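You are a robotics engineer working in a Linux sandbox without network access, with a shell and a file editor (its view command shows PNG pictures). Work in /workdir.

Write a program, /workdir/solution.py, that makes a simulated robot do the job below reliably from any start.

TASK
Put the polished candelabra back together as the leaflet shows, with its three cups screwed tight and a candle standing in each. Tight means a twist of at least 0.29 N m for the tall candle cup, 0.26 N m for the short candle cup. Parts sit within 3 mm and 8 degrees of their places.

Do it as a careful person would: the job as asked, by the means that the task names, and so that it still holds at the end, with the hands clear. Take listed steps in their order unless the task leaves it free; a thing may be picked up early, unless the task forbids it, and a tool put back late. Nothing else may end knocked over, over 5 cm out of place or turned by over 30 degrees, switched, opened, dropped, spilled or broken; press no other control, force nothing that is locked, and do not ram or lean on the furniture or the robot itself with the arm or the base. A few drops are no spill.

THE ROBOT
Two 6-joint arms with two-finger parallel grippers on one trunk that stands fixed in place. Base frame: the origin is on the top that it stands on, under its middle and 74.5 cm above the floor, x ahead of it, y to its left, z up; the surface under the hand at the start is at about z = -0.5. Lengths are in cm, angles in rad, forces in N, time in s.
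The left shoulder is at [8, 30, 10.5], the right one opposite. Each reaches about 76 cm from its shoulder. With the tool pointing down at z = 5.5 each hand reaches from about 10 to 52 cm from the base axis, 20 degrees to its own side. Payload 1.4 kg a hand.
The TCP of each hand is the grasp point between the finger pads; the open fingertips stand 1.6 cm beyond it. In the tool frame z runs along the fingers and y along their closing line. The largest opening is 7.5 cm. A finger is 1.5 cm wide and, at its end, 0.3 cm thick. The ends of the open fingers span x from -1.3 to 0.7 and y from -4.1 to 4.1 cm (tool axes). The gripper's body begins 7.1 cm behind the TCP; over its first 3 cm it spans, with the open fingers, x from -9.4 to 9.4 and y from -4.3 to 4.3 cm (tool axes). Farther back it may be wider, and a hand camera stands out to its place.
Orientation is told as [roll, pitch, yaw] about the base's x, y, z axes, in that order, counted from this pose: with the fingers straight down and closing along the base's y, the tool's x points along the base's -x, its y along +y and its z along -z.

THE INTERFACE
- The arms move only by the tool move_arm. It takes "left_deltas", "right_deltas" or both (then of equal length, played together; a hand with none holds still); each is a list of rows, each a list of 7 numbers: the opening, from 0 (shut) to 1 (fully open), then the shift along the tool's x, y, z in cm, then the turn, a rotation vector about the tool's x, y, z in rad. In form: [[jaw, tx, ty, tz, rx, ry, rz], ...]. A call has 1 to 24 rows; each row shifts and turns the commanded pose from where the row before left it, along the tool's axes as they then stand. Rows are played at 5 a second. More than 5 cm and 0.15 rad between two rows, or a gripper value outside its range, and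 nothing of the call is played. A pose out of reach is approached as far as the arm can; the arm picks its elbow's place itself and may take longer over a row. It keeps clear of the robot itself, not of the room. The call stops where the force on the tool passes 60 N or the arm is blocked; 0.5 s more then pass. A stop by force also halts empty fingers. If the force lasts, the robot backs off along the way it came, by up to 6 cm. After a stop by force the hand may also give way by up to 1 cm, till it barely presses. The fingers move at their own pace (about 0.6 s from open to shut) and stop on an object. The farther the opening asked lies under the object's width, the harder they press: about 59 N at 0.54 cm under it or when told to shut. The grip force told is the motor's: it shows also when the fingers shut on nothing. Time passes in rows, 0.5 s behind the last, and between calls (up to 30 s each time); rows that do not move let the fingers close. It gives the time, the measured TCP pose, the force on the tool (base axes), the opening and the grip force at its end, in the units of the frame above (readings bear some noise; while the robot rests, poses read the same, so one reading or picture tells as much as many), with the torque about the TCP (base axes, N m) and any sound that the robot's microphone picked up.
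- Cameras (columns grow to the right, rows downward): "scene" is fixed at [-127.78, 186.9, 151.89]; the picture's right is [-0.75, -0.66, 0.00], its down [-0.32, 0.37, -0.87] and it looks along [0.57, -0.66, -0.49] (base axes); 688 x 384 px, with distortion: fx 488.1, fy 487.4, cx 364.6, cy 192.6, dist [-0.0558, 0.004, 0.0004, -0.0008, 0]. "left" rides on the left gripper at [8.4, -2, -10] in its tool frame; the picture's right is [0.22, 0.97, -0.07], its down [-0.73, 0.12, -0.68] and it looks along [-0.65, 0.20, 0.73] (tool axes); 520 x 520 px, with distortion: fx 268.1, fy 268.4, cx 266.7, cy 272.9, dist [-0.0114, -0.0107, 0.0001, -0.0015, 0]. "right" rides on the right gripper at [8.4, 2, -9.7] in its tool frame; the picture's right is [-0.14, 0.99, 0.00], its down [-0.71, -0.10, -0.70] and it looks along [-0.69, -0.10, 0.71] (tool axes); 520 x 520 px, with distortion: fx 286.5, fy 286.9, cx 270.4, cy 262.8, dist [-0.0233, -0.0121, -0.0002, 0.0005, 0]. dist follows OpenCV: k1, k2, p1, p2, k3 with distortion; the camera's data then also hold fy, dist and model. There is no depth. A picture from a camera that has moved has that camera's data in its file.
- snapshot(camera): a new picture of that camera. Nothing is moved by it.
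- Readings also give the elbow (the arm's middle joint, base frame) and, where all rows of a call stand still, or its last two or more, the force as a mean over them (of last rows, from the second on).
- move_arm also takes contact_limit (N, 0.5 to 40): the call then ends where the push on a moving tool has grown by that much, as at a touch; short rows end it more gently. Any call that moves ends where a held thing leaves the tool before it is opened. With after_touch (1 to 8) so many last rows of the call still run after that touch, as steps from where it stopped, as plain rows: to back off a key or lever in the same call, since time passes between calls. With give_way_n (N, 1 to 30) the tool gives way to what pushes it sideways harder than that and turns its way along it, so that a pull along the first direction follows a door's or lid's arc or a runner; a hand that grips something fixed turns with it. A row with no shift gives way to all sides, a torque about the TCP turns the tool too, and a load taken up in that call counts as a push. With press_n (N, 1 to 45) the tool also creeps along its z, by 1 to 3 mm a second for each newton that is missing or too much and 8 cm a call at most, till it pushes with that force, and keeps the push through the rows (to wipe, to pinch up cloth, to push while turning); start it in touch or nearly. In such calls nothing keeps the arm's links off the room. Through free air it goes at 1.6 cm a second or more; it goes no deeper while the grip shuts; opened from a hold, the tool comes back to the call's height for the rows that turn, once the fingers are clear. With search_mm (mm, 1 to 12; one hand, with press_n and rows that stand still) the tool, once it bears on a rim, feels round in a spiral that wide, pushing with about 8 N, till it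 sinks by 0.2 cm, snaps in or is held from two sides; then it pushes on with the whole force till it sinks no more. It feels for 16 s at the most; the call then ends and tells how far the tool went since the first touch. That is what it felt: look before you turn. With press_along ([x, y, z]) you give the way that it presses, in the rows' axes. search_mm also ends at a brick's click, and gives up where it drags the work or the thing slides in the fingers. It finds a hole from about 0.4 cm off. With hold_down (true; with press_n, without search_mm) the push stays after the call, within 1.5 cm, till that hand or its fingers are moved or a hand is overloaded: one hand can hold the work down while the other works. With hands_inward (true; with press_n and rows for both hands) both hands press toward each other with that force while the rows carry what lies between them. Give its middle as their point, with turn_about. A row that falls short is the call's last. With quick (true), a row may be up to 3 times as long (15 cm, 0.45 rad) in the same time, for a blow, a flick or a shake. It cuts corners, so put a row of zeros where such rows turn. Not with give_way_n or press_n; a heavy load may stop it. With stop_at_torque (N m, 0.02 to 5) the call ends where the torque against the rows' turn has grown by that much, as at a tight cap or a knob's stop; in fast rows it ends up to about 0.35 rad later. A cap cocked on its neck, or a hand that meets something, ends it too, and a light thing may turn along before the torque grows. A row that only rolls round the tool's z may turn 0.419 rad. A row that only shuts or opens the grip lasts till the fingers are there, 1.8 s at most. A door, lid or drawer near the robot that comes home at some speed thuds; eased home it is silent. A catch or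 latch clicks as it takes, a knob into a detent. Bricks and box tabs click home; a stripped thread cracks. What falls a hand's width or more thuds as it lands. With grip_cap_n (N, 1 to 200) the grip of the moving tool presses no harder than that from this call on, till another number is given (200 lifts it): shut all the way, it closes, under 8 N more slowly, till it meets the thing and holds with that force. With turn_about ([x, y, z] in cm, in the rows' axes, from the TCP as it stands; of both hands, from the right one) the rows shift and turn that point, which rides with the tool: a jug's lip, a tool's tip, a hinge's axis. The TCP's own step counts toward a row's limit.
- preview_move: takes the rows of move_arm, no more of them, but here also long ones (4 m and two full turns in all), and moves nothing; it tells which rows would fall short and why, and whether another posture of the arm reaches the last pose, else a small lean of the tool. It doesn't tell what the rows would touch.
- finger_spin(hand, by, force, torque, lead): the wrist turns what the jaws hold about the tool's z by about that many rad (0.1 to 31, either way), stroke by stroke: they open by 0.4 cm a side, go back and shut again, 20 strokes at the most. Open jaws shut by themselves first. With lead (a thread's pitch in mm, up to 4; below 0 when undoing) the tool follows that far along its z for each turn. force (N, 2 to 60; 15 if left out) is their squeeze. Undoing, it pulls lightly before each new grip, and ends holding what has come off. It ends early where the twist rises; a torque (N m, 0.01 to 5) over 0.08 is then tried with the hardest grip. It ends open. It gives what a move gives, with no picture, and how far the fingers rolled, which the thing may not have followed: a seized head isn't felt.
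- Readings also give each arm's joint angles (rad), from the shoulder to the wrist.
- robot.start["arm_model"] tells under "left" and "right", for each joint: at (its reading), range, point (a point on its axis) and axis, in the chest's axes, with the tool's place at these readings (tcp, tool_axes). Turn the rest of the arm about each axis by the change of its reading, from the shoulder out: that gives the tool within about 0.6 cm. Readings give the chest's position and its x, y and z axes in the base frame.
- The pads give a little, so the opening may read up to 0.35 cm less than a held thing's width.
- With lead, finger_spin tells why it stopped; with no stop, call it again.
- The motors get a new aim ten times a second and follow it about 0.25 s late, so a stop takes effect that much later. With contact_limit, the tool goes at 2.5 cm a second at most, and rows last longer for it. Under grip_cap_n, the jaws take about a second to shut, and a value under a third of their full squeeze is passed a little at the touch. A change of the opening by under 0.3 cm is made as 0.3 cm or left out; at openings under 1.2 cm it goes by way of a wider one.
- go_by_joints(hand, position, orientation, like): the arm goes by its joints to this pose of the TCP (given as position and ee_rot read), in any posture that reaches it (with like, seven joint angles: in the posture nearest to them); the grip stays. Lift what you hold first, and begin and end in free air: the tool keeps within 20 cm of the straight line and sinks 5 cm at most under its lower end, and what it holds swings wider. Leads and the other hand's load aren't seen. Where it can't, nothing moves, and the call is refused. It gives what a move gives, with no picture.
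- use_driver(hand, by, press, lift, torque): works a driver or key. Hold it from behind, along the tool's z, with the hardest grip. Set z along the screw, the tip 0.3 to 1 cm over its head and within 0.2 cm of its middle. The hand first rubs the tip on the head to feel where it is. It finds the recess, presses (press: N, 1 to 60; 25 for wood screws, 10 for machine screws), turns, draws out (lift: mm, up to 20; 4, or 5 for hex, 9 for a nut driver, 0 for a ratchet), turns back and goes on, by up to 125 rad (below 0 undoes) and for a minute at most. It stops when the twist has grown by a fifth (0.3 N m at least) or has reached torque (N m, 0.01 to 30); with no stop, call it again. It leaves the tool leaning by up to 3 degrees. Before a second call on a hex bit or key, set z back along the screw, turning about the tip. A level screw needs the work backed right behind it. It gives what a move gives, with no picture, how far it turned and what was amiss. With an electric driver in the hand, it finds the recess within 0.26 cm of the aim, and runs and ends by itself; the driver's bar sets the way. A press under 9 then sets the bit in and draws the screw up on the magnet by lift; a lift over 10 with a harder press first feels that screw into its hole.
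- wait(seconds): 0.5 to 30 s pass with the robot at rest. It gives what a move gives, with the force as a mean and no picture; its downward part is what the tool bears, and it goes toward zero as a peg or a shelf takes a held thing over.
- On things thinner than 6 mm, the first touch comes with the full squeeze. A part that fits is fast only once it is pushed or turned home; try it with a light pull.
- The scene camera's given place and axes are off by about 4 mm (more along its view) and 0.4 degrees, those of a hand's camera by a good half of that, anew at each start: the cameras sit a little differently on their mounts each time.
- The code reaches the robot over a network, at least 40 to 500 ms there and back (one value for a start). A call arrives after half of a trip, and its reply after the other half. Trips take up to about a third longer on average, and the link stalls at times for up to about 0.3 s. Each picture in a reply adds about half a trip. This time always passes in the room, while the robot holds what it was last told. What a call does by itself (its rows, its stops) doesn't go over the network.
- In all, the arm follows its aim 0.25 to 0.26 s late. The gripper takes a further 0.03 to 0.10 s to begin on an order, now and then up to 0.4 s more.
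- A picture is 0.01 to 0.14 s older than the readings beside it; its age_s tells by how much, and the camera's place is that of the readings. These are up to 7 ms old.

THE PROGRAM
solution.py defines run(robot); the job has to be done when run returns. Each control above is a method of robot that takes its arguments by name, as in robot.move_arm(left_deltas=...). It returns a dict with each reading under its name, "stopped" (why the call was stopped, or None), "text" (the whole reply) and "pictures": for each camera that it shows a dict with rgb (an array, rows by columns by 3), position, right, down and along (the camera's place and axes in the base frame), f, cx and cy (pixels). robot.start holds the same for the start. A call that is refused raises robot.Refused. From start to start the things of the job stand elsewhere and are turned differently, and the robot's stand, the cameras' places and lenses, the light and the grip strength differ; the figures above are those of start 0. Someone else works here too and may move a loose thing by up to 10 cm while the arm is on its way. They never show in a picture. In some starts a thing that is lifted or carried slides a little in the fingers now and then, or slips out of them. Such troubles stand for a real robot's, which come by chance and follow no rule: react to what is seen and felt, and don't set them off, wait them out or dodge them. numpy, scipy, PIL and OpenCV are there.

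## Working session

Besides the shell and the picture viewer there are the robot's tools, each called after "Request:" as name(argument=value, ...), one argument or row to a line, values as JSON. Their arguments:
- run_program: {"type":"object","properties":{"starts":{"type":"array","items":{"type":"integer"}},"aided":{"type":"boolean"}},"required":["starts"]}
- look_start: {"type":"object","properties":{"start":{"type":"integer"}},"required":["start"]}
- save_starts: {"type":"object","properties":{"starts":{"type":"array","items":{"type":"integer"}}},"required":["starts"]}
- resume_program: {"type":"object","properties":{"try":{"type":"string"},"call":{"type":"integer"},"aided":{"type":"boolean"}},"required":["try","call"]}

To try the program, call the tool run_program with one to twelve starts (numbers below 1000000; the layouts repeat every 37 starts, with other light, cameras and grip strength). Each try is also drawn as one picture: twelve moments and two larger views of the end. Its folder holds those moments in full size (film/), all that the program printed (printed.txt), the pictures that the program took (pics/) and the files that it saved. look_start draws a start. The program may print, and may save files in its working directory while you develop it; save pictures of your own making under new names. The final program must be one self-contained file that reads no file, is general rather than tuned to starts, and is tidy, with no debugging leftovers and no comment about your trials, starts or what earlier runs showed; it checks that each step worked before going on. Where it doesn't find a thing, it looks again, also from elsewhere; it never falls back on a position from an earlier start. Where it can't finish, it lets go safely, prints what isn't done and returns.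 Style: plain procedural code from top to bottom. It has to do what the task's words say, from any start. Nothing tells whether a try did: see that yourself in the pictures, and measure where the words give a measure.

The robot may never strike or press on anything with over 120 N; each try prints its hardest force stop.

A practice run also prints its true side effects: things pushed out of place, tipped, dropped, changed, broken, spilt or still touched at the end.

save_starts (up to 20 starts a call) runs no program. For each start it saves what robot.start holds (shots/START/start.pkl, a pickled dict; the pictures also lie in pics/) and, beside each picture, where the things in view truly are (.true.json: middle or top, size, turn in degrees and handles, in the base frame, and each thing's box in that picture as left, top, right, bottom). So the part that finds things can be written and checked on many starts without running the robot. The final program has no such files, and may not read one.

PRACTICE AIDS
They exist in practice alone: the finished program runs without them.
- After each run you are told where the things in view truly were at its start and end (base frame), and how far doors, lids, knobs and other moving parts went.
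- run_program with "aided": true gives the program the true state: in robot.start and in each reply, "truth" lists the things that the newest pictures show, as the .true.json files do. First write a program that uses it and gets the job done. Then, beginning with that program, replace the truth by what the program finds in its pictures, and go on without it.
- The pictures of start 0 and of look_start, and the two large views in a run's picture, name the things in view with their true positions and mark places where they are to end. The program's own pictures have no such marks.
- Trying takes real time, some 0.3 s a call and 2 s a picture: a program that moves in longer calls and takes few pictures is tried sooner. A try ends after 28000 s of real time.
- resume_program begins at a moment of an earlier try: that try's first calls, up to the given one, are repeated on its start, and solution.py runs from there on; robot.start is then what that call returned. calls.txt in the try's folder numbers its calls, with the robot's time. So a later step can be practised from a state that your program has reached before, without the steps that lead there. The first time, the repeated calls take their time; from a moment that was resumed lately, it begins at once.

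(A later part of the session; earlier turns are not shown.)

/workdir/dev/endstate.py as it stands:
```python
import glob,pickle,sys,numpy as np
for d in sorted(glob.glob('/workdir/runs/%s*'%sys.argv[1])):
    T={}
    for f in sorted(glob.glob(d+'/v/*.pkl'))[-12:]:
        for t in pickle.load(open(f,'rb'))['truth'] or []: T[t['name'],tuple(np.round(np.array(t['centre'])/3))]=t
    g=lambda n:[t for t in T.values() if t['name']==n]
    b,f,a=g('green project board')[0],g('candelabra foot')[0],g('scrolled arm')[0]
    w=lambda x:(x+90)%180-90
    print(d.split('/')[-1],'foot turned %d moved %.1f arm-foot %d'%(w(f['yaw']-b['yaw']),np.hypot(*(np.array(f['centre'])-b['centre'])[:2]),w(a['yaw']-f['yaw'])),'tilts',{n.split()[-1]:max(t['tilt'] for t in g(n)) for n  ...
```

```bash
cd /workdir/dev; OMP_NUM_THREADS=1 timeout 300 python3 endstate.py 037
```

```text
037_start118 foot turned -10 moved 0.4 arm-foot -1 tilts {'stem': 0, 'arm': 0, 'pan': 0, 'cup': 0, 'candle': 0}
037_start164 foot turned -2 moved 0.2 arm-foot -1 tilts {'stem': 0, 'arm': 0, 'pan': 0, 'cup': 0, 'candle': 0}
037_start198 foot turned -9 moved 0.3 arm-foot -1 tilts {'stem': 0, 'arm': 0, 'pan': 0, 'cup': 0, 'candle': 0}
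037_start205 foot turned -3 moved 1.1 arm-foot 0 tilts {'stem': 0, 'arm': 0, 'pan': 0, 'cup': 0, 'candle': 0}
037_start206 foot turned -3 moved 0.8 arm-foot 0 tilts {'stem': 0, 'arm': 0, 'pan': 0, 'cup': 0, 'candle': 0}
037_start207 foot turned -11 moved 1.0 arm-foot 0 tilts {'stem': 0, 'arm': 0, 'pan': 0, 'cup': 0, 'candle': 0}
037_start208 foot turned -2 moved 0.5 arm-foot -1 tilts {'stem': 0, 'arm': 0, 'pan': 0, 'cup': 0, 'candle': 0}
037_start210 foot turned -3 moved 0.5 arm-foot 0 tilts {'stem': 0, 'arm': 0, 'pan': 0, 'cup': 0, 'candle': 0}
037_start211 foot turned -9 moved 0.8 arm-foot -1 tilts {'stem': 0, 'arm': 0, 'pan': 0, 'cup': 0, 'candle': 0}
037_start222 foot turned -4 moved 1.5 arm-foot 0 tilts {'stem': 0, 'arm': 0, 'pan': 0, 'cup': 0, 'candle': 0}
037_start227 foot turned -6 moved 0.2 arm-foot 0 tilts {'stem': 0, 'arm': 0, 'pan': 0, 'cup': 0, 'candle': 0}
037_start228 foot turned -7 moved 0.4 arm-foot 0 tilts {'stem': 0, 'arm': 0, 'pan': 0, 'cup': 0, 'candle': 0}
```

```bash
cd /workdir; cp -r dev/src dev/src_037; cp solution.py dev/final_038.py; python3 -m py_compile solution.py && echo compiled; python3 -m pyflakes solution.py 2>&1 | head; grep -n -i "truth\|#dev\|open(\|pickle\|debug\|start [0-9]" solution.py | head; grep -n "def square_arm" -A32 solution.py; grep -n "def screw_tight" -A95 solution.py
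```

```text
compiled
python3.13: No module named pyflakes
525:def mark_open(view, things):
875:            mark_open(view, view['hands'] + known + found)
892:        mark_open(view, view['hands'])
1184:    mark_open(view, hand_things(*view['tool'], view['width']))
1833:def square_arm(robot, hand):
1834-    """The scrolled arm has play on its rod. The hand that holds its end sets it square to the foot."""
1835-    views = [take_view(robot, hand)]
1836-    whole = fit(with_load('foot'), views, all_but('foot', *riders('foot')), leeway(0.4, 0.3, 0.01, 0.03), (10, 6, 3))
1837-    parts, spread = [dict(whole, load=()), *load_of(whole)], leeway(0.03, 0.01, yaw=0.05)
1838-    foot, arm = (fit(part, views, [other for other in parts if other is not part], spread, (6, 3, 2, 2))
1839-                 for part in parts if part['kind'] in ('foot', 'arm'))
1840-    skew = np.clip(turn_vector(arm['R'] @ foot['R'].T)[2], -0.05, 0.05)
1841-    if abs(skew) > 0.007:
1842-        reach(robot, hand, *spun(THINGS['foot']['p'], ARM[hand]['p'], ARM[hand]['R'], 0.8 * skew), 0.04)
1843-
1844-
1845-def see_cup(robot, name):
1846-    views = both_views(robot)
1847-    check_candelabra(views)
1848-    halfway = dict(THINGS[name], p=THINGS[name]['p'] + THREAD / 2 * UP)
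1849-    cup, rating = find_again(halfway, views, all_but(name), leeway(0.25, 0.15), 0.55)
1850-    if rating < 0.35:
1851-        raise Trouble('the %s is not on its thread' % name)
1852-    return cup
1853-
1854-
1855-def screw_tight(robot, name):
1856-    """Screws a cup down till it feels tight in two grips running, while the other hand steadies the candelabra."""
1857-    park_both(robot)
1858-    hand, grip, first, span, hold_turn, hold = plan_screwing(name)
1859-    helper, width = OTHER[hand], grip[WIDTH] * THINGS[name]['size']
1860-    take_hold(robot, helper, hold_turn, hold)
1861-    p, R = grip_poses(THINGS[name], first, grip)
1862-    travel(robot, hand, motor_angles(hand, p + 3 * UP, R), width + SPARE)
1863-    cup, was_tight = see_cup(robot, name), False
1864-    for stroke in range(int(45 / span) + 2):
1865-        if name == 'tall cup' and stroke % 2 and twist_missing(name).min() > TIGHT / 2:
1855:def screw_tight(robot, name):
1856-    """Screws a cup down till it feels tight in two grips running, while the other hand steadies the candelabra."""
1857-    park_both(robot)
1858-    hand, grip, first, span, hold_turn, hold = plan_screwing(name)
1859-    helper, width = OTHER[hand], grip[WIDTH] * THINGS[name]['size']
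1860-    take_hold(robot, helper, hold_turn, hold)
1861-    p, R = grip_poses(THINGS[name], first, grip)
1862-    travel(robot, hand, motor_angles(hand, p + 3 * UP, R), width + SPARE)
1863-    cup, was_tight = see_cup(robot, name), False
1864-    for stroke in range(int(45 / span) + 2):
1865-        if name == 'tall cup' and stroke % 2 and twist_missing(name).min() > TIGHT / 2:
1866-            square_arm(robot, helper)
1867-        reach(robot, hand, *grip_poses(cup, first, grip), 0.15)
1868-        close_on(robot, hand, cup, width)
1869-        angle = twist(robot, hand, name, cup['p'], span)
1870-        let_go(robot, hand)
1871-        if was_tight and feels_tight(name):
1872-            let_go(robot, helper)
1873-            back_off(robot, hand, 3)
1874-            back_off(robot, helper, 3)
1875-            return
1876-        was_tight = feels_tight(name)
1877-        if stroke % 5 == 4 or twist_missing(name)[-1] < TIGHT / 2:
1878-            cup = see_cup(robot, name)
1879-        back = np.linspace(angle, 0, int(angle / 0.14) + 2)
1880-        sure(follow(robot, hand, *spun(cup['p'], *grip_poses(cup, first, grip), back)))
1881-    raise Trouble('the %s does not get tight' % name)
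1882-
1883-
1884-def foot_turn():
1885-    """How far the candelabra has turned since it was first seen."""
1886-    return turn_vector(THINGS['foot']['R'] @ FIRST_SEEN['foot']['R'].T)[2]
1887-
1888-
1889-def turn_back(robot, hand):
1890-    """Tightening drags the candelabra round. Turns it back by a pan that a tight cup holds fast."""
1891-    pan, part = handle_for(hand)
1892-    park(robot, OTHER[hand])
1893-    k, around = grid(np.arange(len(GRIPS['pan'])), turns_around(pan))
1894-    grips = GRIPS['pan'][k]
1895-    ends = spun(THINGS['foot']['p'], *grip_poses(pan, around, grips), foot_turn())
1896-    rating = rate_grips(hand, pan, HOVER, part).ravel()
1897-    rating += rate_poses(hand, *ends, grips[:, WIDTH], HOVER, ignore=['foot', *riders('foot')])
1898-    if rating.max() == -np.inf:
1899-        raise Trouble('there is no room to turn the candelabra back')
1900-    take_hold(robot, hand, around[rating.argmax()], grips[rating.argmax()])
1901-    foot, angle = with_load('foot'), foot_turn()
1902-    sure(follow(robot, hand, *spun(foot['p'], ARM[hand]['p'], ARM[hand]['R'], np.linspace(0, angle, 16))))
1903-    note_with_load('foot', dict(foot, R=about(2, -angle) @ foot['R']))
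1904-    let_go(robot, hand)
1905-    back_off(robot, hand)
1906-
1907-
1908-# ---------------------------------------------------------------- the job
1909-
1910-# Motor angles of the right arm, for either arm, from which its camera sees the table from many sides.
1911-SURVEY = [[-0.12, -0.56, 1.98, 1.3, 0.4, 1.48], [0.52, 0.56, 1.17, 1.35, -1.0, 1.71],
1912-          [-0.21, -0.23, 2.09, 1.12, -1.1, 1.68], [0.55, -0.37, 2.35, 0.2, -0.82, 1.4],
1913-          [0.58, 0.29, 1.53, 1.38, -1.13, 0.0], [1.12, 0.02, 1.47, 1.25, -0.1, -0.99],
1914-          [1.41, -0.24, 2.15, 1.13, 0.95, -1.57], [-0.16, -0.33, 1.87, 1.42, 0.12, -1.78]]
1915-SURVEY_MIDDLE = np.array([34.0, 0, 0])
1916-RACK_HOLES = [(19.05, 9.45, 0), (24.3, 9.45, 0), (29.55, 9.45, 0)]
1917-TRIES_PER_STEP = 7
1918-MOST_TURN = np.radians(12)
1919-
1920-
1921-def begin(robot):
1922-    note_readings(robot.start)
1923-    for hand, arm in ARM.items():
1924-        arm.update(aim=read_pose(robot.start, hand), opening=FULL_OPENING, sag=np.zeros(6), claims=[])
1925-        note_mount(robot.start, hand)
1926-
1927-
1928-def map_room(views):
1929-    """Calibrates the arms, and finds the board, the leaflet and the robot's own stand."""
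1930-    if calibrate(views) > 0.003:
1931-        raise Trouble('the pictures do not fit together')
1932-    board = find_board(views)
1933-    level_frame(board, views)
1934-    for hand, arm in ARM.items():
1935-        arm['p'], arm['R'] = true_pose(hand, arm['q'])
1936-    for view in views:
1937-        view['hands'] = hand_things(*view['tool'], view['width'])
1938-    table = board['p'][2] - BOARD_THICKNESS
1939-    THINGS.update(board=board, ground=dict(board, kind='ground'), fence=dict(board, kind='fence', size=1.0),
1940-                  foot=dict(board, kind='foot'), leaflet=find_leaflet(views, board),
1941-                  mast=make_thing('mast', [0, 0, table], np.eye(3)))
1942-    for hand in SIDE:
1943-        column = make_thing('column', [*shoulder(hand)[:2], table], np.eye(3))
1944-        plate = fit(dict(column, kind='plate'), views, [column], leeway(0.5, 0.1, yaw=0.01), (8, 5, 3))
1945-        THINGS.update({hand + ' plate': plate, hand + ' column': dict(plate, kind='column')})
1946-
1947-
1948-def survey(robot):
1949-    """The first views all over the table, with more of them if the board lies far to one side."""
1950-    views = []
```

Request:
run_program(
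  starts=[27,28,29,30,31,32,33,34,35,36],
  aided=false,
)

```text
start 27: the program ran to its end; ended at 1292 s after 1060 calls; force stops 0; side effects: none; picture: runs/038_start27/film.png
truly, at the start (base frame, cm): turned stem middle [10.7, -11.6, 2.7], turned 171.0 degrees; scrolled arm middle [33.5, 6.9, 1.8], turned -1.0 degrees; short striped candle middle [47.4, -28.3, 6.6], turned -39.0 degrees; drip pan middle [46.5, -5.7, 1.2], turned -1.0 degrees; short striped candle middle [48.2, -33.7, 6.6], turned -92.0 degrees; drip pan middle [46.3, -15.0, 1.2], turned -89.0 degrees; short striped candle middle [49.1, -39.1, 6.6], turned 24.0 degrees; tall candle cup middle [22.9, -16.8, 3.3], turned 113.0 degrees; short candle cup middle [23.4, 13.9, 2.1], turned 74.0 degrees; short candle cup middle [28.8, -28.6, 2.1], turned -37.0 degrees; yellow t-shirt middle [33.7, -69.0, 1.9], its own corners (two of the hem, then the upper outer ends) [[29.1, -72.0, 0.0], [34.0, -68.3, -0.1], [37.9, -74.6, -0.2], [27.6, -58.3, -0.1]], the middle of its top edge [37.7, -64.8, -0.1], 22% lying open; candelabra foot middle [34.5, -10.1, 6.5], turned -81.0 degrees; candelabra leaflet middle [62.3, -5.8, 13.0], turned -81.0 degrees; green project board middle [34.5, -10.1, 1.4], turned -81.0 degrees
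truly, at the end (base frame, cm): turned stem middle [34.8, -10.2, 6.8], turned -151.0 degrees; scrolled arm middle [34.8, -10.1, 11.0], turned -90.0 degrees; short striped candle middle [34.8, -1.3, 19.0], turned 5.0 degrees; drip pan middle [34.8, -1.4, 11.6], turned -6.0 degrees; short striped candle middle [34.8, -10.1, 20.1], turned -51.0 degrees; drip pan middle [34.9, -18.9, 11.6], turned -152.0 degrees; short striped candle middle [34.9, -18.8, 19.0], turned 51.0 degrees; tall candle cup middle [34.8, -10.1, 13.7], turned 142.0 degrees; short candle cup middle [34.8, -1.3, 13.3], turned 24.0 degrees; short candle cup middle [34.9, -18.8, 13.3], turned 95.0 degrees
truly, parts that move: citrus press lever turns from 0 (shut) to 62 (open) degrees: 1.4 at the start, 1.4 to 1.4 on the way, 1.4 at the end
The tall cup is tight at 0.59 N m.
The left cup is tight at 0.51 N m.
The right cup is tight at 0.49 N m.
The candelabra is together.

start 28: the program ran to its end; ended at 1843 s after 1207 calls; force stops 0; side effects: none; picture: runs/038_start28/film.png
truly, at the start (base frame, cm): turned stem middle [13.5, -0.1, 3.7], turned 37.0 degrees; scrolled arm middle [38.1, 13.5, 2.0], turned -101.0 degrees; short striped candle middle [41.2, -23.2, 6.6], turned -30.0 degrees; drip pan middle [44.3, 0.6, 1.4], turned 4.0 degrees; short striped candle middle [41.7, -28.4, 6.6], turned 48.0 degrees; drip pan middle [28.9, -14.3, 1.4], turned -118.0 degrees; short striped candle middle [42.1, -33.6, 6.6], turned -71.0 degrees; tall candle cup middle [24.5, -32.3, 3.4], turned -24.0 degrees; short candle cup middle [20.2, 10.5, 2.2], turned 64.0 degrees; short candle cup middle [9.6, -16.8, 1.4], turned 21.0 degrees; green project board middle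 [30.1, -5.0, 1.6], turned -85.0 degrees; candelabra foot middle [30.1, -5.0, 6.4], turned -85.0 degrees; candelabra leaflet middle [58.0, -2.6, 13.3], turned -85.0 degrees; yellow t-shirt middle [25.3, -63.7, 2.2], its own corners (two of the hem, then the upper outer ends) [[20.5, -66.4, 0.3], [25.7, -63.0, 0.2], [29.1, -69.5, 0.1], [19.9, -52.6, 0.1]], the middle of its top edge [29.5, -59.8, 0.2], 22% lying open; tumbler middle [17.3, 66.2, 22.2], turned -175.0 degrees
truly, at the end (base frame, cm): turned stem middle [29.6, -4.9, 6.8], turned -11.0 degrees; scrolled arm middle [29.5, -4.8, 10.7], turned -89.0 degrees; short striped candle middle [29.4, 3.6, 18.5], turned 83.0 degrees; drip pan middle [29.4, 3.5, 11.3], turned -3.0 degrees; short striped candle middle [29.6, -4.9, 19.5], turned 100.0 degrees; drip pan middle [29.6, -13.2, 11.3], turned -114.0 degrees; short striped candle middle [29.6, -13.2, 18.5], turned -24.0 degrees; tall candle cup middle [29.5, -4.9, 13.3], turned -91.0 degrees; short candle cup middle [29.4, 3.5, 12.9], turned 85.0 degrees; short candle cup middle [29.6, -13.2, 12.9], turned -19.0 degrees; tumbler middle [17.3, 66.2, 22.2], turned -175.0 degrees
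truly, parts that move: citrus press lever turns from 0 (shut) to 62 (open) degrees: -0 at the start, -0 to -0 on the way, -0 at the end
The tall cup is tight at 0.54 N m.
The left cup is tight at 0.45 N m.
The right cup is tight at 0.64 N m.
The candelabra is together.

start 29: the program ran to its end; ended at 1920 s after 1191 calls; force stops 0; side effects: none; picture: runs/038_start29/film.png
truly, at the start (base frame, cm): turned stem middle [25.9, -4.3, 3.4], turned -92.0 degrees; scrolled arm middle [41.4, 18.7, 1.6], turned -95.0 degrees; short striped candle middle [48.7, -23.3, 6.3], turned -163.0 degrees; drip pan middle [32.8, 15.6, 1.0], turned -170.0 degrees; short striped candle middle [49.9, -28.5, 6.3], turned 119.0 degrees; drip pan middle [36.2, -15.6, 1.0], turned -162.0 degrees; short striped candle middle [51.0, -33.8, 6.3], turned 102.0 degrees; tall candle cup middle [26.4, -19.6, 3.1], turned -122.0 degrees; short candle cup middle [14.8, 10.4, 1.8], turned 107.0 degrees; short candle cup middle [17.1, -10.5, 1.0], turned -177.0 degrees; green project board middle [34.9, -6.4, 1.2], turned -77.0 degrees; candelabra foot middle [34.9, -6.4, 6.2], turned -77.0 degrees; candelabra leaflet middle [63.4, -2.4, 12.8], turned -78.0 degrees; yellow t-shirt middle [38.0, -65.1, 1.8], its own corners (two of the hem, then the upper outer ends) [[33.6, -68.5, -0.1], [38.2, -64.5, -0.3], [42.5, -70.4, -0.3], [31.2, -54.9, -0.3]], the middle of its top edge [41.7, -60.7, -0.2], 22% lying open
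truly, at the end (base frame, cm): turned stem middle [36.1, -5.2, 6.5], turned -73.0 degrees; scrolled arm middle [36.1, -5.3, 10.6], turned -86.0 degrees; short striped candle middle [35.5, 3.3, 18.5], turned -113.0 degrees; drip pan middle [35.5, 3.2, 11.2], turned 173.0 degrees; short striped candle middle [36.0, -5.3, 19.6], turned 155.0 degrees; drip pan middle [36.8, -13.8, 11.2], turned -78.0 degrees; short striped candle middle [36.7, -13.8, 18.5], turned 133.0 degrees; tall candle cup middle [36.1, -5.3, 13.2], turned -112.0 degrees; short candle cup middle [35.5, 3.3, 12.8], turned -41.0 degrees; short candle cup middle [36.7, -13.8, 12.8], turned -147.0 degrees
truly, parts that move: citrus press lever turns from 0 (shut) to 62 (open) degrees: -0 at the start, -0 to -0 on the way, -0 at the end
The tall cup is tight at 0.47 N m.
Taking a new look: a move was stopped: stopped in row 5 (right hand): the held thing left the tool; the commanded pose is now the measured one
Taking a new look: a move was stopped: stopped in row 6 (left hand): the held thing left the tool; the commanded pose is now the measured one
Taking a new look: a move was stopped: stopped in row 5 (left hand): the held thing left the tool; the commanded pose is now the measured one
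The left cup is tight at 0.60 N m.
The right cup is tight at 0.58 N m.
The candelabra is together.

start 30: the program ran to its end; ended at 1353 s after 1084 calls; force stops 0; side effects: none; picture: runs/038_start30/film.png
truly, at the start (base frame, cm): turned stem middle [24.4, -17.7, 3.5], turned 154.0 degrees; scrolled arm middle [44.3, 4.5, 1.7], turned -82.0 degrees; short striped candle middle [45.9, -24.9, 6.3], turned 132.0 degrees; drip pan middle [36.6, 8.5, 1.2], turned 58.0 degrees; short striped candle middle [46.1, -30.2, 6.3], turned 176.0 degrees; drip pan middle [48.1, -18.3, 1.2], turned 121.0 degrees; short striped candle middle [46.4, -35.4, 6.3], turned -74.0 degrees; tall candle cup middle [25.7, -38.0, 3.2], turned -72.0 degrees; short candle cup middle [13.8, 21.9, 1.1], turned 134.0 degrees; short candle cup middle [20.0, -2.5, 2.0], turned -17.0 degrees; green project board middle [35.5, -6.2, 1.3], turned -87.0 degrees; candelabra foot middle [35.5, -6.2, 6.2], turned -87.0 degrees; candelabra leaflet middle [62.9, -2.8, 13.0], turned -87.0 degrees; yellow t-shirt middle [28.3, -64.7, 1.9], its own corners (two of the hem, then the upper outer ends) [[23.4, -67.2, 0.0], [28.7, -64.0, -0.1], [31.8, -70.7, -0.2], [23.4, -53.4, -0.1]], the middle of its top edge [32.7, -60.9, -0.1], 22% lying open
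truly, at the end (base frame, cm): scrolled arm middle [35.3, -5.7, 10.5], turned -97.0 degrees; short striped candle middle [36.4, 2.6, 18.3], turned -175.0 degrees; short striped candle middle [35.3, -5.7, 19.3], turned -100.0 degrees; drip pan middle [34.2, -14.1, 11.1], turned 68.0 degrees; short striped candle middle [34.2, -14.0, 18.3], turned -38.0 degrees; tall candle cup middle [35.3, -5.7, 13.1], turned -75.0 degrees; short candle cup middle [34.2, -14.1, 12.7], turned -160.0 degrees
truly, parts that move: citrus press lever turns from 0 (shut) to 62 (open) degrees: -0 at the start, -0 to -0 on the way, -0 at the end
The tall cup is tight at 0.48 N m.
The left cup is tight at 0.47 N m.
The right cup is tight at 0.43 N m.
The candelabra is together.

start 31: the program ran to its end; ended at 1400 s after 1096 calls; force stops 0; side effects: none; picture: runs/038_start31/film.png
truly, at the start (base frame, cm): turned stem middle [20.1, 9.5, 2.8], turned 165.0 degrees; scrolled arm middle [49.9, 13.7, 1.9], turned 71.0 degrees; short striped candle middle [42.6, -23.2, 6.5], turned -116.0 degrees; drip pan middle [41.7, 11.6, 1.4], turned 149.0 degrees; short striped candle middle [41.8, -28.4, 6.5], turned 44.0 degrees; drip pan middle [47.1, -18.8, 1.4], turned 33.0 degrees; short striped candle middle [41.0, -33.5, 6.5], turned 179.0 degrees; tall candle cup middle [16.0, -13.5, 2.5], turned 92.0 degrees; short candle cup middle [37.0, 24.5, 2.2], turned 36.0 degrees; green project board middle [36.1, -3.2, 1.5], turned -99.0 degrees; candelabra foot middle [36.1, -3.2, 6.3], turned -99.0 degrees; candelabra leaflet middle [63.2, -17.0, 13.2], turned -99.0 degrees; tumbler middle [40.7, 69.0, 22.4], turned 171.0 degrees; yellow t-shirt middle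 [17.6, -59.0, 2.1], its own corners (two of the hem, then the upper outer ends) [[12.2, -60.5, 0.3], [18.1, -58.5, 0.1], [19.9, -65.6, 0.1], [15.0, -47.0, 0.1]], the middle of its top edge [22.6, -56.2, 0.1], 22% lying open
truly, at the end (base frame, cm): turned stem middle [36.9, -2.8, 6.7], turned -86.0 degrees; scrolled arm middle [36.7, -2.8, 10.6], turned 71.0 degrees; short striped candle middle [39.4, 5.1, 18.2], turned -52.0 degrees; drip pan middle [39.5, 5.0, 11.2], turned -157.0 degrees; short striped candle middle [36.8, -2.8, 19.3], turned 150.0 degrees; tall candle cup middle [36.8, -2.8, 13.2], turned 54.0 degrees; short candle cup middle [39.4, 5.1, 12.8], turned 62.0 degrees
Taking a new look: the stem is no longer where it was
The tall cup is tight at 0.56 N m.
The left cup is tight at 0.59 N m.
The right cup is tight at 0.47 N m.
The candelabra is together.

start 32: the program ran to its end; ended at 1592 s after 1185 calls; force stops 0; side effects: none; picture: runs/038_start32/film.png
truly, at the start (base frame, cm): turned stem middle [21.6, -16.4, 3.1], turned 127.0 degrees; scrolled arm middle [32.4, -3.1, 1.4], turned 167.0 degrees; short striped candle middle [38.2, -32.6, 5.9], turned -131.0 degrees; drip pan middle [30.3, 5.3, 0.8], turned -100.0 degrees; short striped candle middle [37.7, -37.8, 5.9], turned 6.0 degrees; drip pan middle [44.3, -14.6, 0.8], turned -10.0 degrees; short striped candle middle [37.2, -42.9, 5.9], turned -78.0 degrees; tall candle cup middle [28.2, -42.3, 2.8], turned -95.0 degrees; short candle cup middle [25.6, 18.5, 1.6], turned -152.0 degrees; short candle cup middle [14.6, -33.8, 1.6], turned -60.0 degrees; yellow t-shirt middle [15.3, -69.7, 1.6], its own corners (two of the hem, then the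 upper outer ends) [[10.0, -71.6, -0.3], [15.7, -69.2, -0.4], [17.9, -76.2, -0.5], [12.0, -57.9, -0.4]], the middle of its top edge [20.1, -66.7, -0.4], 22% lying open; citrus press middle [54.8, 63.1, 30.5], turned -96.0 degrees; green project board middle [30.7, -13.0, 1.0], turned -96.0 degrees; candelabra foot middle [30.7, -13.0, 5.8], turned -96.0 degrees
truly, at the end (base frame, cm): turned stem middle [31.1, -12.7, 6.1], turned 84.0 degrees; scrolled arm middle [31.1, -12.6, 10.0], turned 73.0 degrees; short striped candle middle [33.5, -4.7, 17.7], turned -71.0 degrees; drip pan middle [33.6, -4.8, 10.6], turned -115.0 degrees; short striped candle middle [31.0, -12.5, 18.7], turned 61.0 degrees; drip pan middle [28.6, -20.5, 10.6], turned -95.0 degrees; short striped candle middle [28.6, -20.5, 17.7], turned -35.0 degrees; tall candle cup middle [31.1, -12.6, 12.6], turned 109.0 degrees; short candle cup middle [33.5, -4.7, 12.2], turned -178.0 degrees; short candle cup middle [28.6, -20.5, 12.2], turned -3.0 degrees
truly, parts that move: citrus press lever turns from 0 (shut) to 62 (open) degrees: -0 at the start, -0 to -0 on the way, -0 at the end
The tall cup is tight at 0.75 N m.
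The left cup is tight at 0.43 N m.
The right cup is tight at 0.54 N m.
The candelabra is together.

start 33: the program ran to its end; ended at 1979 s after 1252 calls; force stops 0; side effects: none; picture: runs/038_start33/film.png
truly, at the start (base frame, cm): turned stem middle [14.7, 3.6, 2.5], turned -99.0 degrees; scrolled arm middle [41.8, 37.9, 1.6], turned 84.0 degrees; short striped candle middle [42.4, -1.5, 6.2], turned -166.0 degrees; drip pan middle [33.1, 28.3, 1.1], turned 13.0 degrees; short striped candle middle [42.4, -6.7, 6.2], turned 3.0 degrees; drip pan middle [44.6, 11.8, 1.1], turned -160.0 degrees; short striped candle middle [42.5, -12.0, 6.2], turned 155.0 degrees; tall candle cup middle [18.0, 18.1, 3.0], turned -139.0 degrees; short candle cup middle [18.9, 48.2, 1.8], turned -38.0 degrees; short candle cup middle [14.0, -3.9, 1.0], turned -76.0 degrees; candelabra foot middle [32.8, 17.4, 6.0], turned -90.0 degrees; green project board middle [32.8, 17.4, 1.2], turned -90.0 degrees; yellow t-shirt middle [23.3, -40.7, 1.8], its own corners (two of the hem, then the upper outer ends) [[18.3, -43.1, -0.1], [23.7, -40.1, -0.2], [26.6, -46.9, -0.3], [18.9, -29.2, -0.2]], the middle of its top edge [27.9, -37.2, -0.2], 22% lying open; candelabra leaflet middle [60.6, 16.8, 12.9], turned -89.0 degrees
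truly, at the end (base frame, cm): turned stem middle [32.7, 17.3, 6.4], turned -64.0 degrees; scrolled arm middle [32.8, 17.3, 10.3], turned -95.0 degrees; short striped candle middle [33.5, 25.6, 18.0], turned -97.0 degrees; drip pan middle [33.5, 25.6, 10.9], turned 59.0 degrees; short striped candle middle [32.8, 17.4, 19.0], turned 28.0 degrees; drip pan middle [32.1, 8.9, 10.9], turned -110.0 degrees; short striped candle middle [32.1, 9.0, 18.0], turned 172.0 degrees; tall candle cup middle [32.8, 17.3, 12.9], turned 32.0 degrees; short candle cup middle [33.5, 25.6, 12.5], turned 90.0 degrees; short candle cup middle [32.1, 9.0, 12.5], turned 153.0 degrees; yellow t-shirt middle [23.3, -40.7, 1.8], its own corners (two of the hem, then the upper outer ends) [[18.3, -43.1, -0.1], [23.7, -40.1, -0.2], [26.6, -46.9, -0.3], [18.9, -29.2, -0.2]], the middle of its top edge [27.9, -37.2, -0.2], 22% lying open
Taking a new look: a move was stopped: stopped in row 4 (left hand): the held thing left the tool; the commanded pose is now the measured one
The tall cup is tight at 0.45 N m.
The left cup is tight at 0.75 N m.
The right cup is tight at 0.63 N m.
The candelabra is together.

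start 34: the program ran to its end; ended at 1538 s after 1070 calls; force stops 0; side effects: none; picture: runs/038_start34/film.png
truly, at the start (base frame, cm): turned stem middle [10.6, 10.8, 2.8], turned -36.0 degrees; scrolled arm middle [41.3, 30.2, 1.9], turned -85.0 degrees; short striped candle middle [43.9, -8.9, 6.6], turned 145.0 degrees; drip pan middle [27.0, 23.2, 1.3], turned 176.0 degrees; short striped candle middle [44.4, -14.2, 6.6], turned -40.0 degrees; drip pan middle [46.6, 3.3, 1.3], turned 28.0 degrees; short striped candle middle [44.9, -19.5, 6.6], turned 116.0 degrees; tall candle cup middle [21.6, 3.3, 3.4], turned -135.0 degrees; short candle cup middle [20.4, 21.8, 2.2], turned -5.0 degrees; short candle cup middle [19.7, -5.6, 2.2], turned -19.0 degrees; candelabra foot middle [32.4, 9.7, 6.5], turned -85.0 degrees; yellow t-shirt middle [28.1, -49.0, 2.1], its own corners (two of the hem, then the upper outer ends) [[23.3, -51.8, 0.2], [28.4, -48.4, 0.0], [31.9, -54.9, 0.0], [22.6, -38.0, 0.0]], the middle of its top edge [32.3, -45.1, 0.1], 22% lying open; green project board middle [32.4, 9.7, 1.5], turned -85.0 degrees; candelabra leaflet middle [60.3, 12.3, 13.1], turned -85.0 degrees
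truly, at the end (base frame, cm): turned stem middle [32.5, 9.9, 6.8], turned -74.0 degrees; scrolled arm middle [32.5, 9.9, 10.9], turned -90.0 degrees; short striped candle middle [32.5, 18.5, 18.8], turned 141.0 degrees; drip pan middle [32.5, 18.5, 11.5], turned -157.0 degrees; short striped candle middle [32.4, 9.9, 19.9], turned 24.0 degrees; drip pan middle [32.6, 1.3, 11.5], turned 51.0 degrees; short striped candle middle [32.5, 1.4, 18.8], turned 155.0 degrees; tall candle cup middle [32.5, 9.9, 13.5], turned -91.0 degrees; short candle cup middle [32.4, 18.5, 13.1], turned -118.0 degrees; short candle cup middle [32.5, 1.3, 13.1], turned -91.0 degrees
The tall cup is tight at 0.57 N m.
The left cup is tight at 0.75 N m.
The right cup is tight at 0.53 N m.
The candelabra is together.

start 35: the program ran to its end; ended at 1635 s after 1125 calls; force stops 0; side effects: none; picture: runs/038_start35/film.png
truly, at the start (base frame, cm): turned stem middle [25.8, 3.2, 3.4], turned 53.0 degrees; scrolled arm middle [39.7, 15.7, 1.6], turned 96.0 degrees; short striped candle middle [42.9, -24.7, 6.2], turned 87.0 degrees; drip pan middle [36.5, -18.6, 1.1], turned -75.0 degrees; short striped candle middle [43.3, -29.9, 6.2], turned 55.0 degrees; drip pan middle [28.9, -16.8, 1.1], turned 164.0 degrees; short striped candle middle [43.8, -35.1, 6.2], turned -130.0 degrees; tall candle cup middle [17.5, -3.3, 3.1], turned 84.0 degrees; short candle cup middle [11.7, 7.1, 1.0], turned -174.0 degrees; short candle cup middle [14.2, -18.8, 1.5], turned 85.0 degrees; green project board middle [31.7, -6.6, 1.2], turned -85.0 degrees; candelabra foot middle [31.7, -6.6, 6.1], turned -85.0 degrees; candelabra leaflet middle [59.7, -4.1, 12.9],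 turned -85.0 degrees; yellow t-shirt middle [27.1, -65.3, 1.8], its own corners (two of the hem, then the upper outer ends) [[22.3, -68.0, -0.1], [27.4, -64.6, -0.2], [30.9, -71.1, -0.3], [21.7, -54.2, -0.2]], the middle of its top edge [31.3, -61.3, -0.2], 22% lying open
truly, at the end (base frame, cm): turned stem middle [31.3, -6.9, 6.4], turned 8.0 degrees; scrolled arm middle [31.3, -6.9, 10.4], turned 89.0 degrees; short striped candle middle [31.3, 1.5, 18.1], turned -152.0 degrees; drip pan middle [31.1, -15.2, 11.0], turned -76.0 degrees; short striped candle middle [31.3, -6.9, 19.1], turned 99.0 degrees; drip pan middle [31.4, 1.5, 11.0], turned -162.0 degrees; short striped candle middle [31.1, -15.2, 18.1], turned -90.0 degrees; tall candle cup middle [31.3, -6.9, 13.0], turned -19.0 degrees; short candle cup middle [31.3, 1.5, 12.6], turned -166.0 degrees; short candle cup middle [31.2, -15.2, 12.6], turned -99.0 degrees
truly, parts that move: citrus press lever turns from 0 (shut) to 62 (open) degrees: 2 at the start, 2 to 2 on the way, 2 at the end
The tall cup is tight at 0.54 N m.
The left cup is tight at 0.45 N m.
The right cup is tight at 0.66 N m.
The candelabra is together.

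start 36: the program ran to its end; ended at 1513 s after 1078 calls; force stops 0; side effects: none; picture: runs/038_start36/film.png
truly, at the start (base frame, cm): turned stem middle [30.1, -13.2, 3.6], turned -136.0 degrees; scrolled arm middle [44.9, 17.1, 1.9], turned 98.0 degrees; short striped candle middle [43.4, -21.1, 6.4], turned -41.0 degrees; drip pan middle [27.4, 18.2, 1.3], turned 45.0 degrees; short striped candle middle [43.8, -26.2, 6.4], turned -69.0 degrees; drip pan middle [45.6, -12.6, 1.3], turned 13.0 degrees; short striped candle middle [44.3, -31.3, 6.4], turned -113.0 degrees; tall candle cup middle [21.9, -14.0, 3.3], turned 129.0 degrees; short candle cup middle [12.2, 19.2, 1.3], turned -169.0 degrees; short candle cup middle [13.1, -8.8, 1.3], turned 179.0 degrees; green project board middle [32.6, -3.3, 1.5], turned -85.0 degrees; candelabra foot middle [32.6, -3.3, 6.2], turned -85.0 degrees; candelabra leaflet middle [61.4, -1.8, 13.2], turned -86.0 degrees; yellow t-shirt middle [27.6, -61.9, 2.1], its own corners (two of the hem, then the upper outer ends) [[22.8, -64.7, 0.2], [27.9, -61.3, 0.1], [31.3, -67.8, 0.0], [22.3, -50.8, 0.1]], the middle of its top edge [31.8, -58.1, 0.1], 22% lying open; tumbler middle [20.3, 67.9, 21.8], turned -175.0 degrees
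truly, at the end (base frame, cm): turned stem middle [33.5, -2.9, 6.5], turned -142.0 degrees; scrolled arm middle [33.5, -2.9, 10.4], turned 93.0 degrees; short striped candle middle [33.1, 5.3, 18.0], turned 20.0 degrees; drip pan middle [33.1, 5.3, 11.0], turned 69.0 degrees; short striped candle middle [33.4, -2.8, 19.0], turned 37.0 degrees; drip pan middle [33.9, -11.0, 11.0], turned -43.0 degrees; short striped candle middle [33.9, -11.1, 18.0], turned -81.0 degrees; tall candle cup middle [33.4, -2.9, 12.9], turned -121.0 degrees; short candle cup middle [33.0, 5.3, 12.6], turned -169.0 degrees; short candle cup middle [33.9, -11.0, 12.6], turned -69.0 degrees; tumbler middle [20.3, 67.9, 21.8], turned -175.0 degrees
truly, parts that move: citrus press lever turns from 0 (shut) to 62 (open) degrees: -0 at the start, -0 to -0 on the way, -0 at the end
The tall cup is tight at 0.46 N m.
Taking a new look: the pan is no longer where it was
The left cup is tight at 0.47 N m.
The right cup is tight at 0.54 N m.
The candelabra is together.
```

```bash
cd /workdir
for s in 27 28 29 30 31 32 33 34 35 36; do echo "== $s"; ls runs/038_start$s/pics/*.png | xargs -n1 basename | sort -n | tail -6 | tr '\n' ' '; echo; done; ls runs/038_start30 runs/038_start30/film; cat dev/mont.py
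```

```text
== 27
1101_right.png 1104_right.png 1107_right.png 1110_right.png 1112_right.png 1116_right.png 
== 28
1254_right.png 1257_right.png 1260_right.png 1264_right.png 1267_right.png 1270_right.png 
== 29
1243_right.png 1246_right.png 1248_right.png 1250_right.png 1252_right.png 1255_right.png 
== 30
1125_right.png 1128_right.png 1131_right.png 1135_right.png 1138_right.png 1141_right.png 
== 31
1137_right.png 1140_right.png 1144_right.png 1147_right.png 1149_right.png 1151_right.png 
== 32
1230_right.png 1232_right.png 1235_right.png 1238_right.png 1240_right.png 1244_right.png 
== 33
1305_right.png 1307_right.png 1309_right.png 1311_right.png 1313_right.png 1315_right.png 
== 34
1117_right.png 1119_right.png 1121_right.png 1123_right.png 1125_right.png 1127_right.png 
== 35
1169_left.png 1172_right.png 1174_right.png 1178_right.png 1181_right.png 1185_right.png 
== 36
1123_right.png 1125_right.png 1128_right.png 1131_right.png 1133_right.png 1136_right.png 
runs/038_start30:
calls.txt
film
film.png
pics
printed.txt
solution.py

runs/038_start30/film:
00_0s.png
01_42s.png
02_113s.png
03_177s.png
04_248s.png
05_343s.png
06_469s.png
07_646s.png
08_837s.png
09_1034s.png
10_1207s.png
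11_1353s.png
import sys,cv2,glob,numpy as np
# usage: mont.py out cols scale files...
out,cols,sc=sys.argv[1],int(sys.argv[2]),float(sys.argv[3])
ims=[]
for f in sys.argv[4:]:
    im=cv2.imread(f)
    if im.shape[0]==im.shape[1]: im=im[::-1,::-1].copy()
    im=cv2.resize(im,None,fx=sc,fy=sc,interpolation=cv2.INTER_CUBIC if sc>1 else cv2.INTER_AREA)
    cv2.putText(im,f.split('/')[-1][:-4],(4,14),0,0.5,(0,255,255),1)
    ims.append(im)
H=max(i.shape[0] for i in ims);W=max(i.shape[1] for i in ims)
rows=(len(ims)+cols-1)//cols
o=np.zeros((rows*H,cols*W,3),np.uint8)
for k,i in enumerate(ims): o[k//cols*H:k//cols*H+i.shape[0],k%cols*W:k%cols*W+i.shape[1]]=i
cv2.imwrite(out,o)
```

View /workdir/runs/038_start30/film.png

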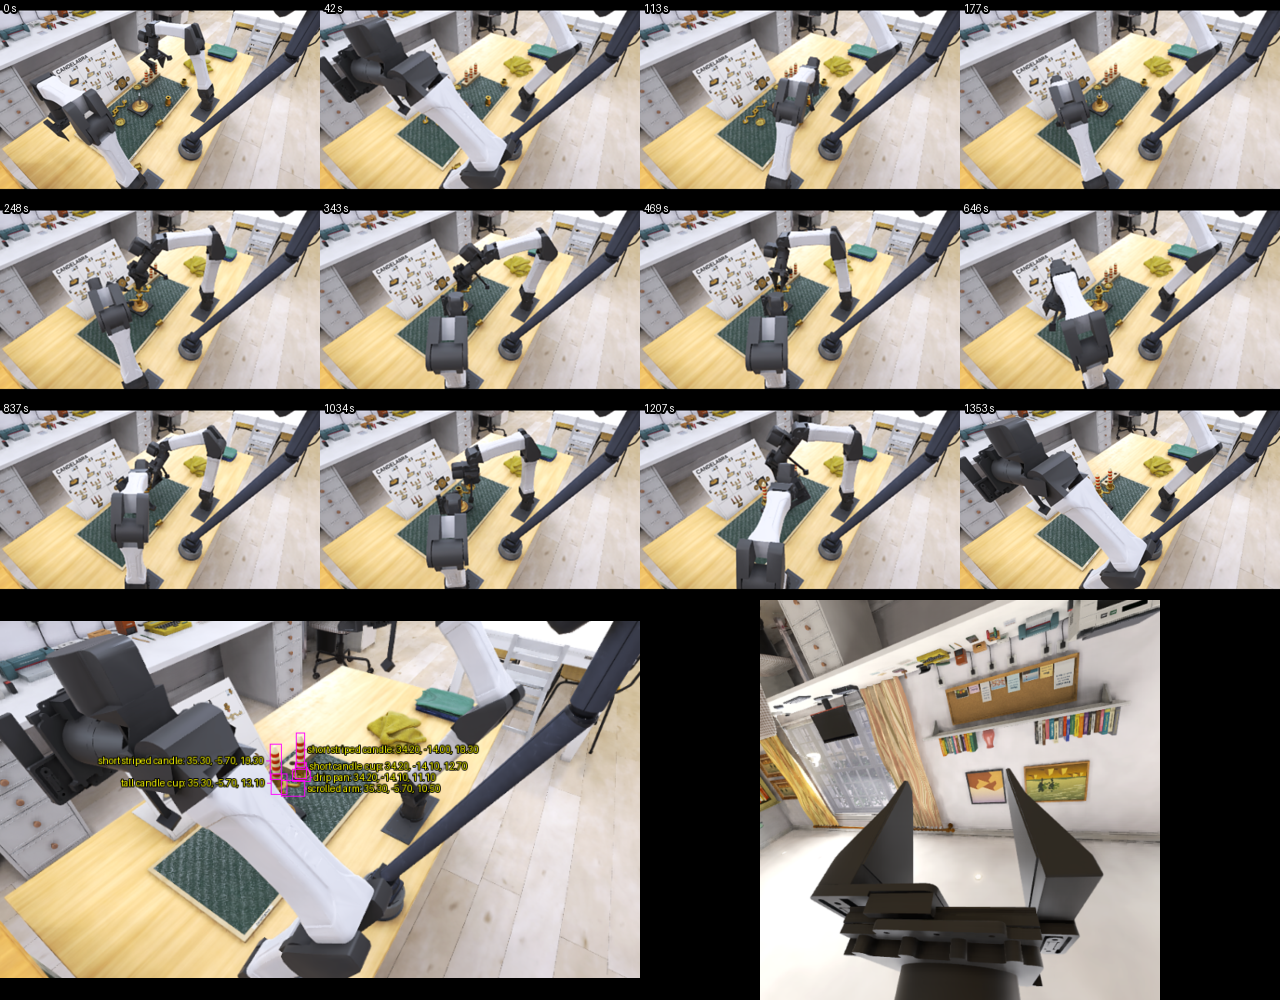

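View /workdir/runs/038_start31/film.png

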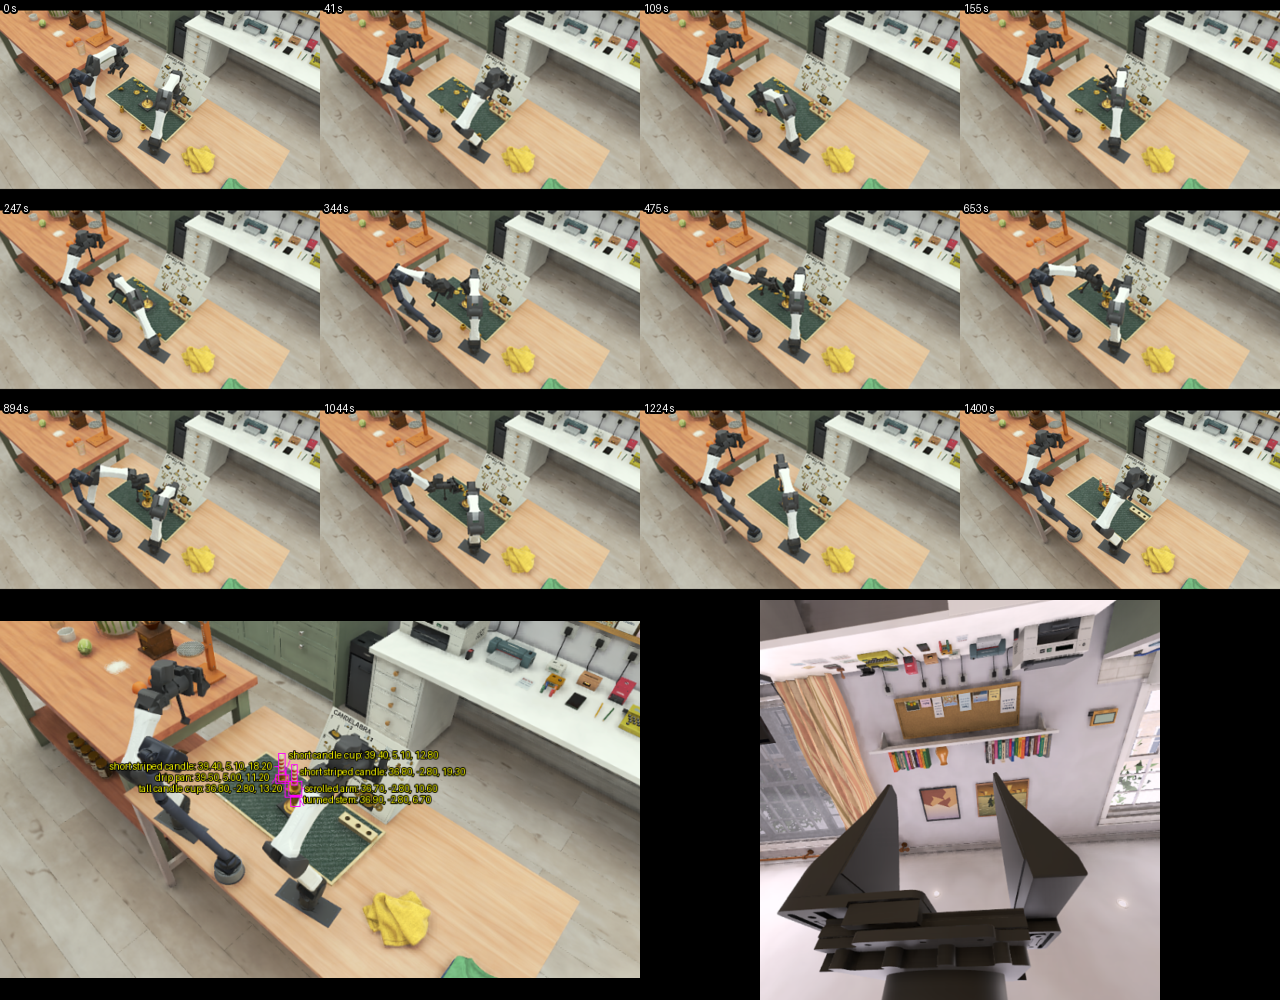

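```bash
cd /workdir; python3 dev/mont.py /tmp/end3031.png 4 0.9 $(ls runs/038_start30/pics/*.png | awk -F/ '{print $NF" "$0}' | sort -n | tail -6 | cut -d' ' -f2) $(ls runs/038_start31/pics/*.png | awk -F/ '{print $NF" "$0}' | sort -n | tail -6 | cut -d' ' -f2)
python3 dev/mont.py /tmp/endall.png 4 0.9 $(for s in 27 28 29 32 33 34 35 36; do ls runs/038_start$s/pics/*.png | awk -F/ '{print $NF" "$0}' | sort -n | tail -1 | cut -d' ' -f2; done)
grep -c . runs/038_start29/calls.txt; grep -i -h -o "thud[a-z]*\|crack[a-z]*\|click[a-z]*" runs/038_start*/calls.txt | sort | uniq -c; head -c 600 runs/038_start29/calls.txt; grep -n -i "left the tool\|stopped" runs/038_start29/calls.txt | cut -c1-220 | head
```

```text
1191
1 1.9 s move_arm
2 4.8 s move_arm
3 6.8 s move_arm
4 9.7 s move_arm
5 13.8 s move_arm
6 14.1 s snapshot
7 18.2 s move_arm
8 18.5 s snapshot
9 21.5 s move_arm
10 21.9 s snapshot
11 25.5 s move_arm
12 25.9 s snapshot
13 28.9 s move_arm
14 29.2 s snapshot
15 33.7 s move_arm
16 34.1 s snapshot
17 37.7 s move_arm
18 38.1 s snapshot
19 42.0 s move_arm
20 42.3 s snapshot
21 47.2 s move_arm
22 51.3 s move_arm
23 51.6 s snapshot
24 55.6 s move_arm
25 56.0 s snapshot
26 59.0 s move_arm
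27 59.3 s snapshot
28 63.0 s move_arm
29 63.4 s snapshot
30 66.4 s move_arm
31 66.8 s snapshot
32 71.3 s move_arm
33 71
```

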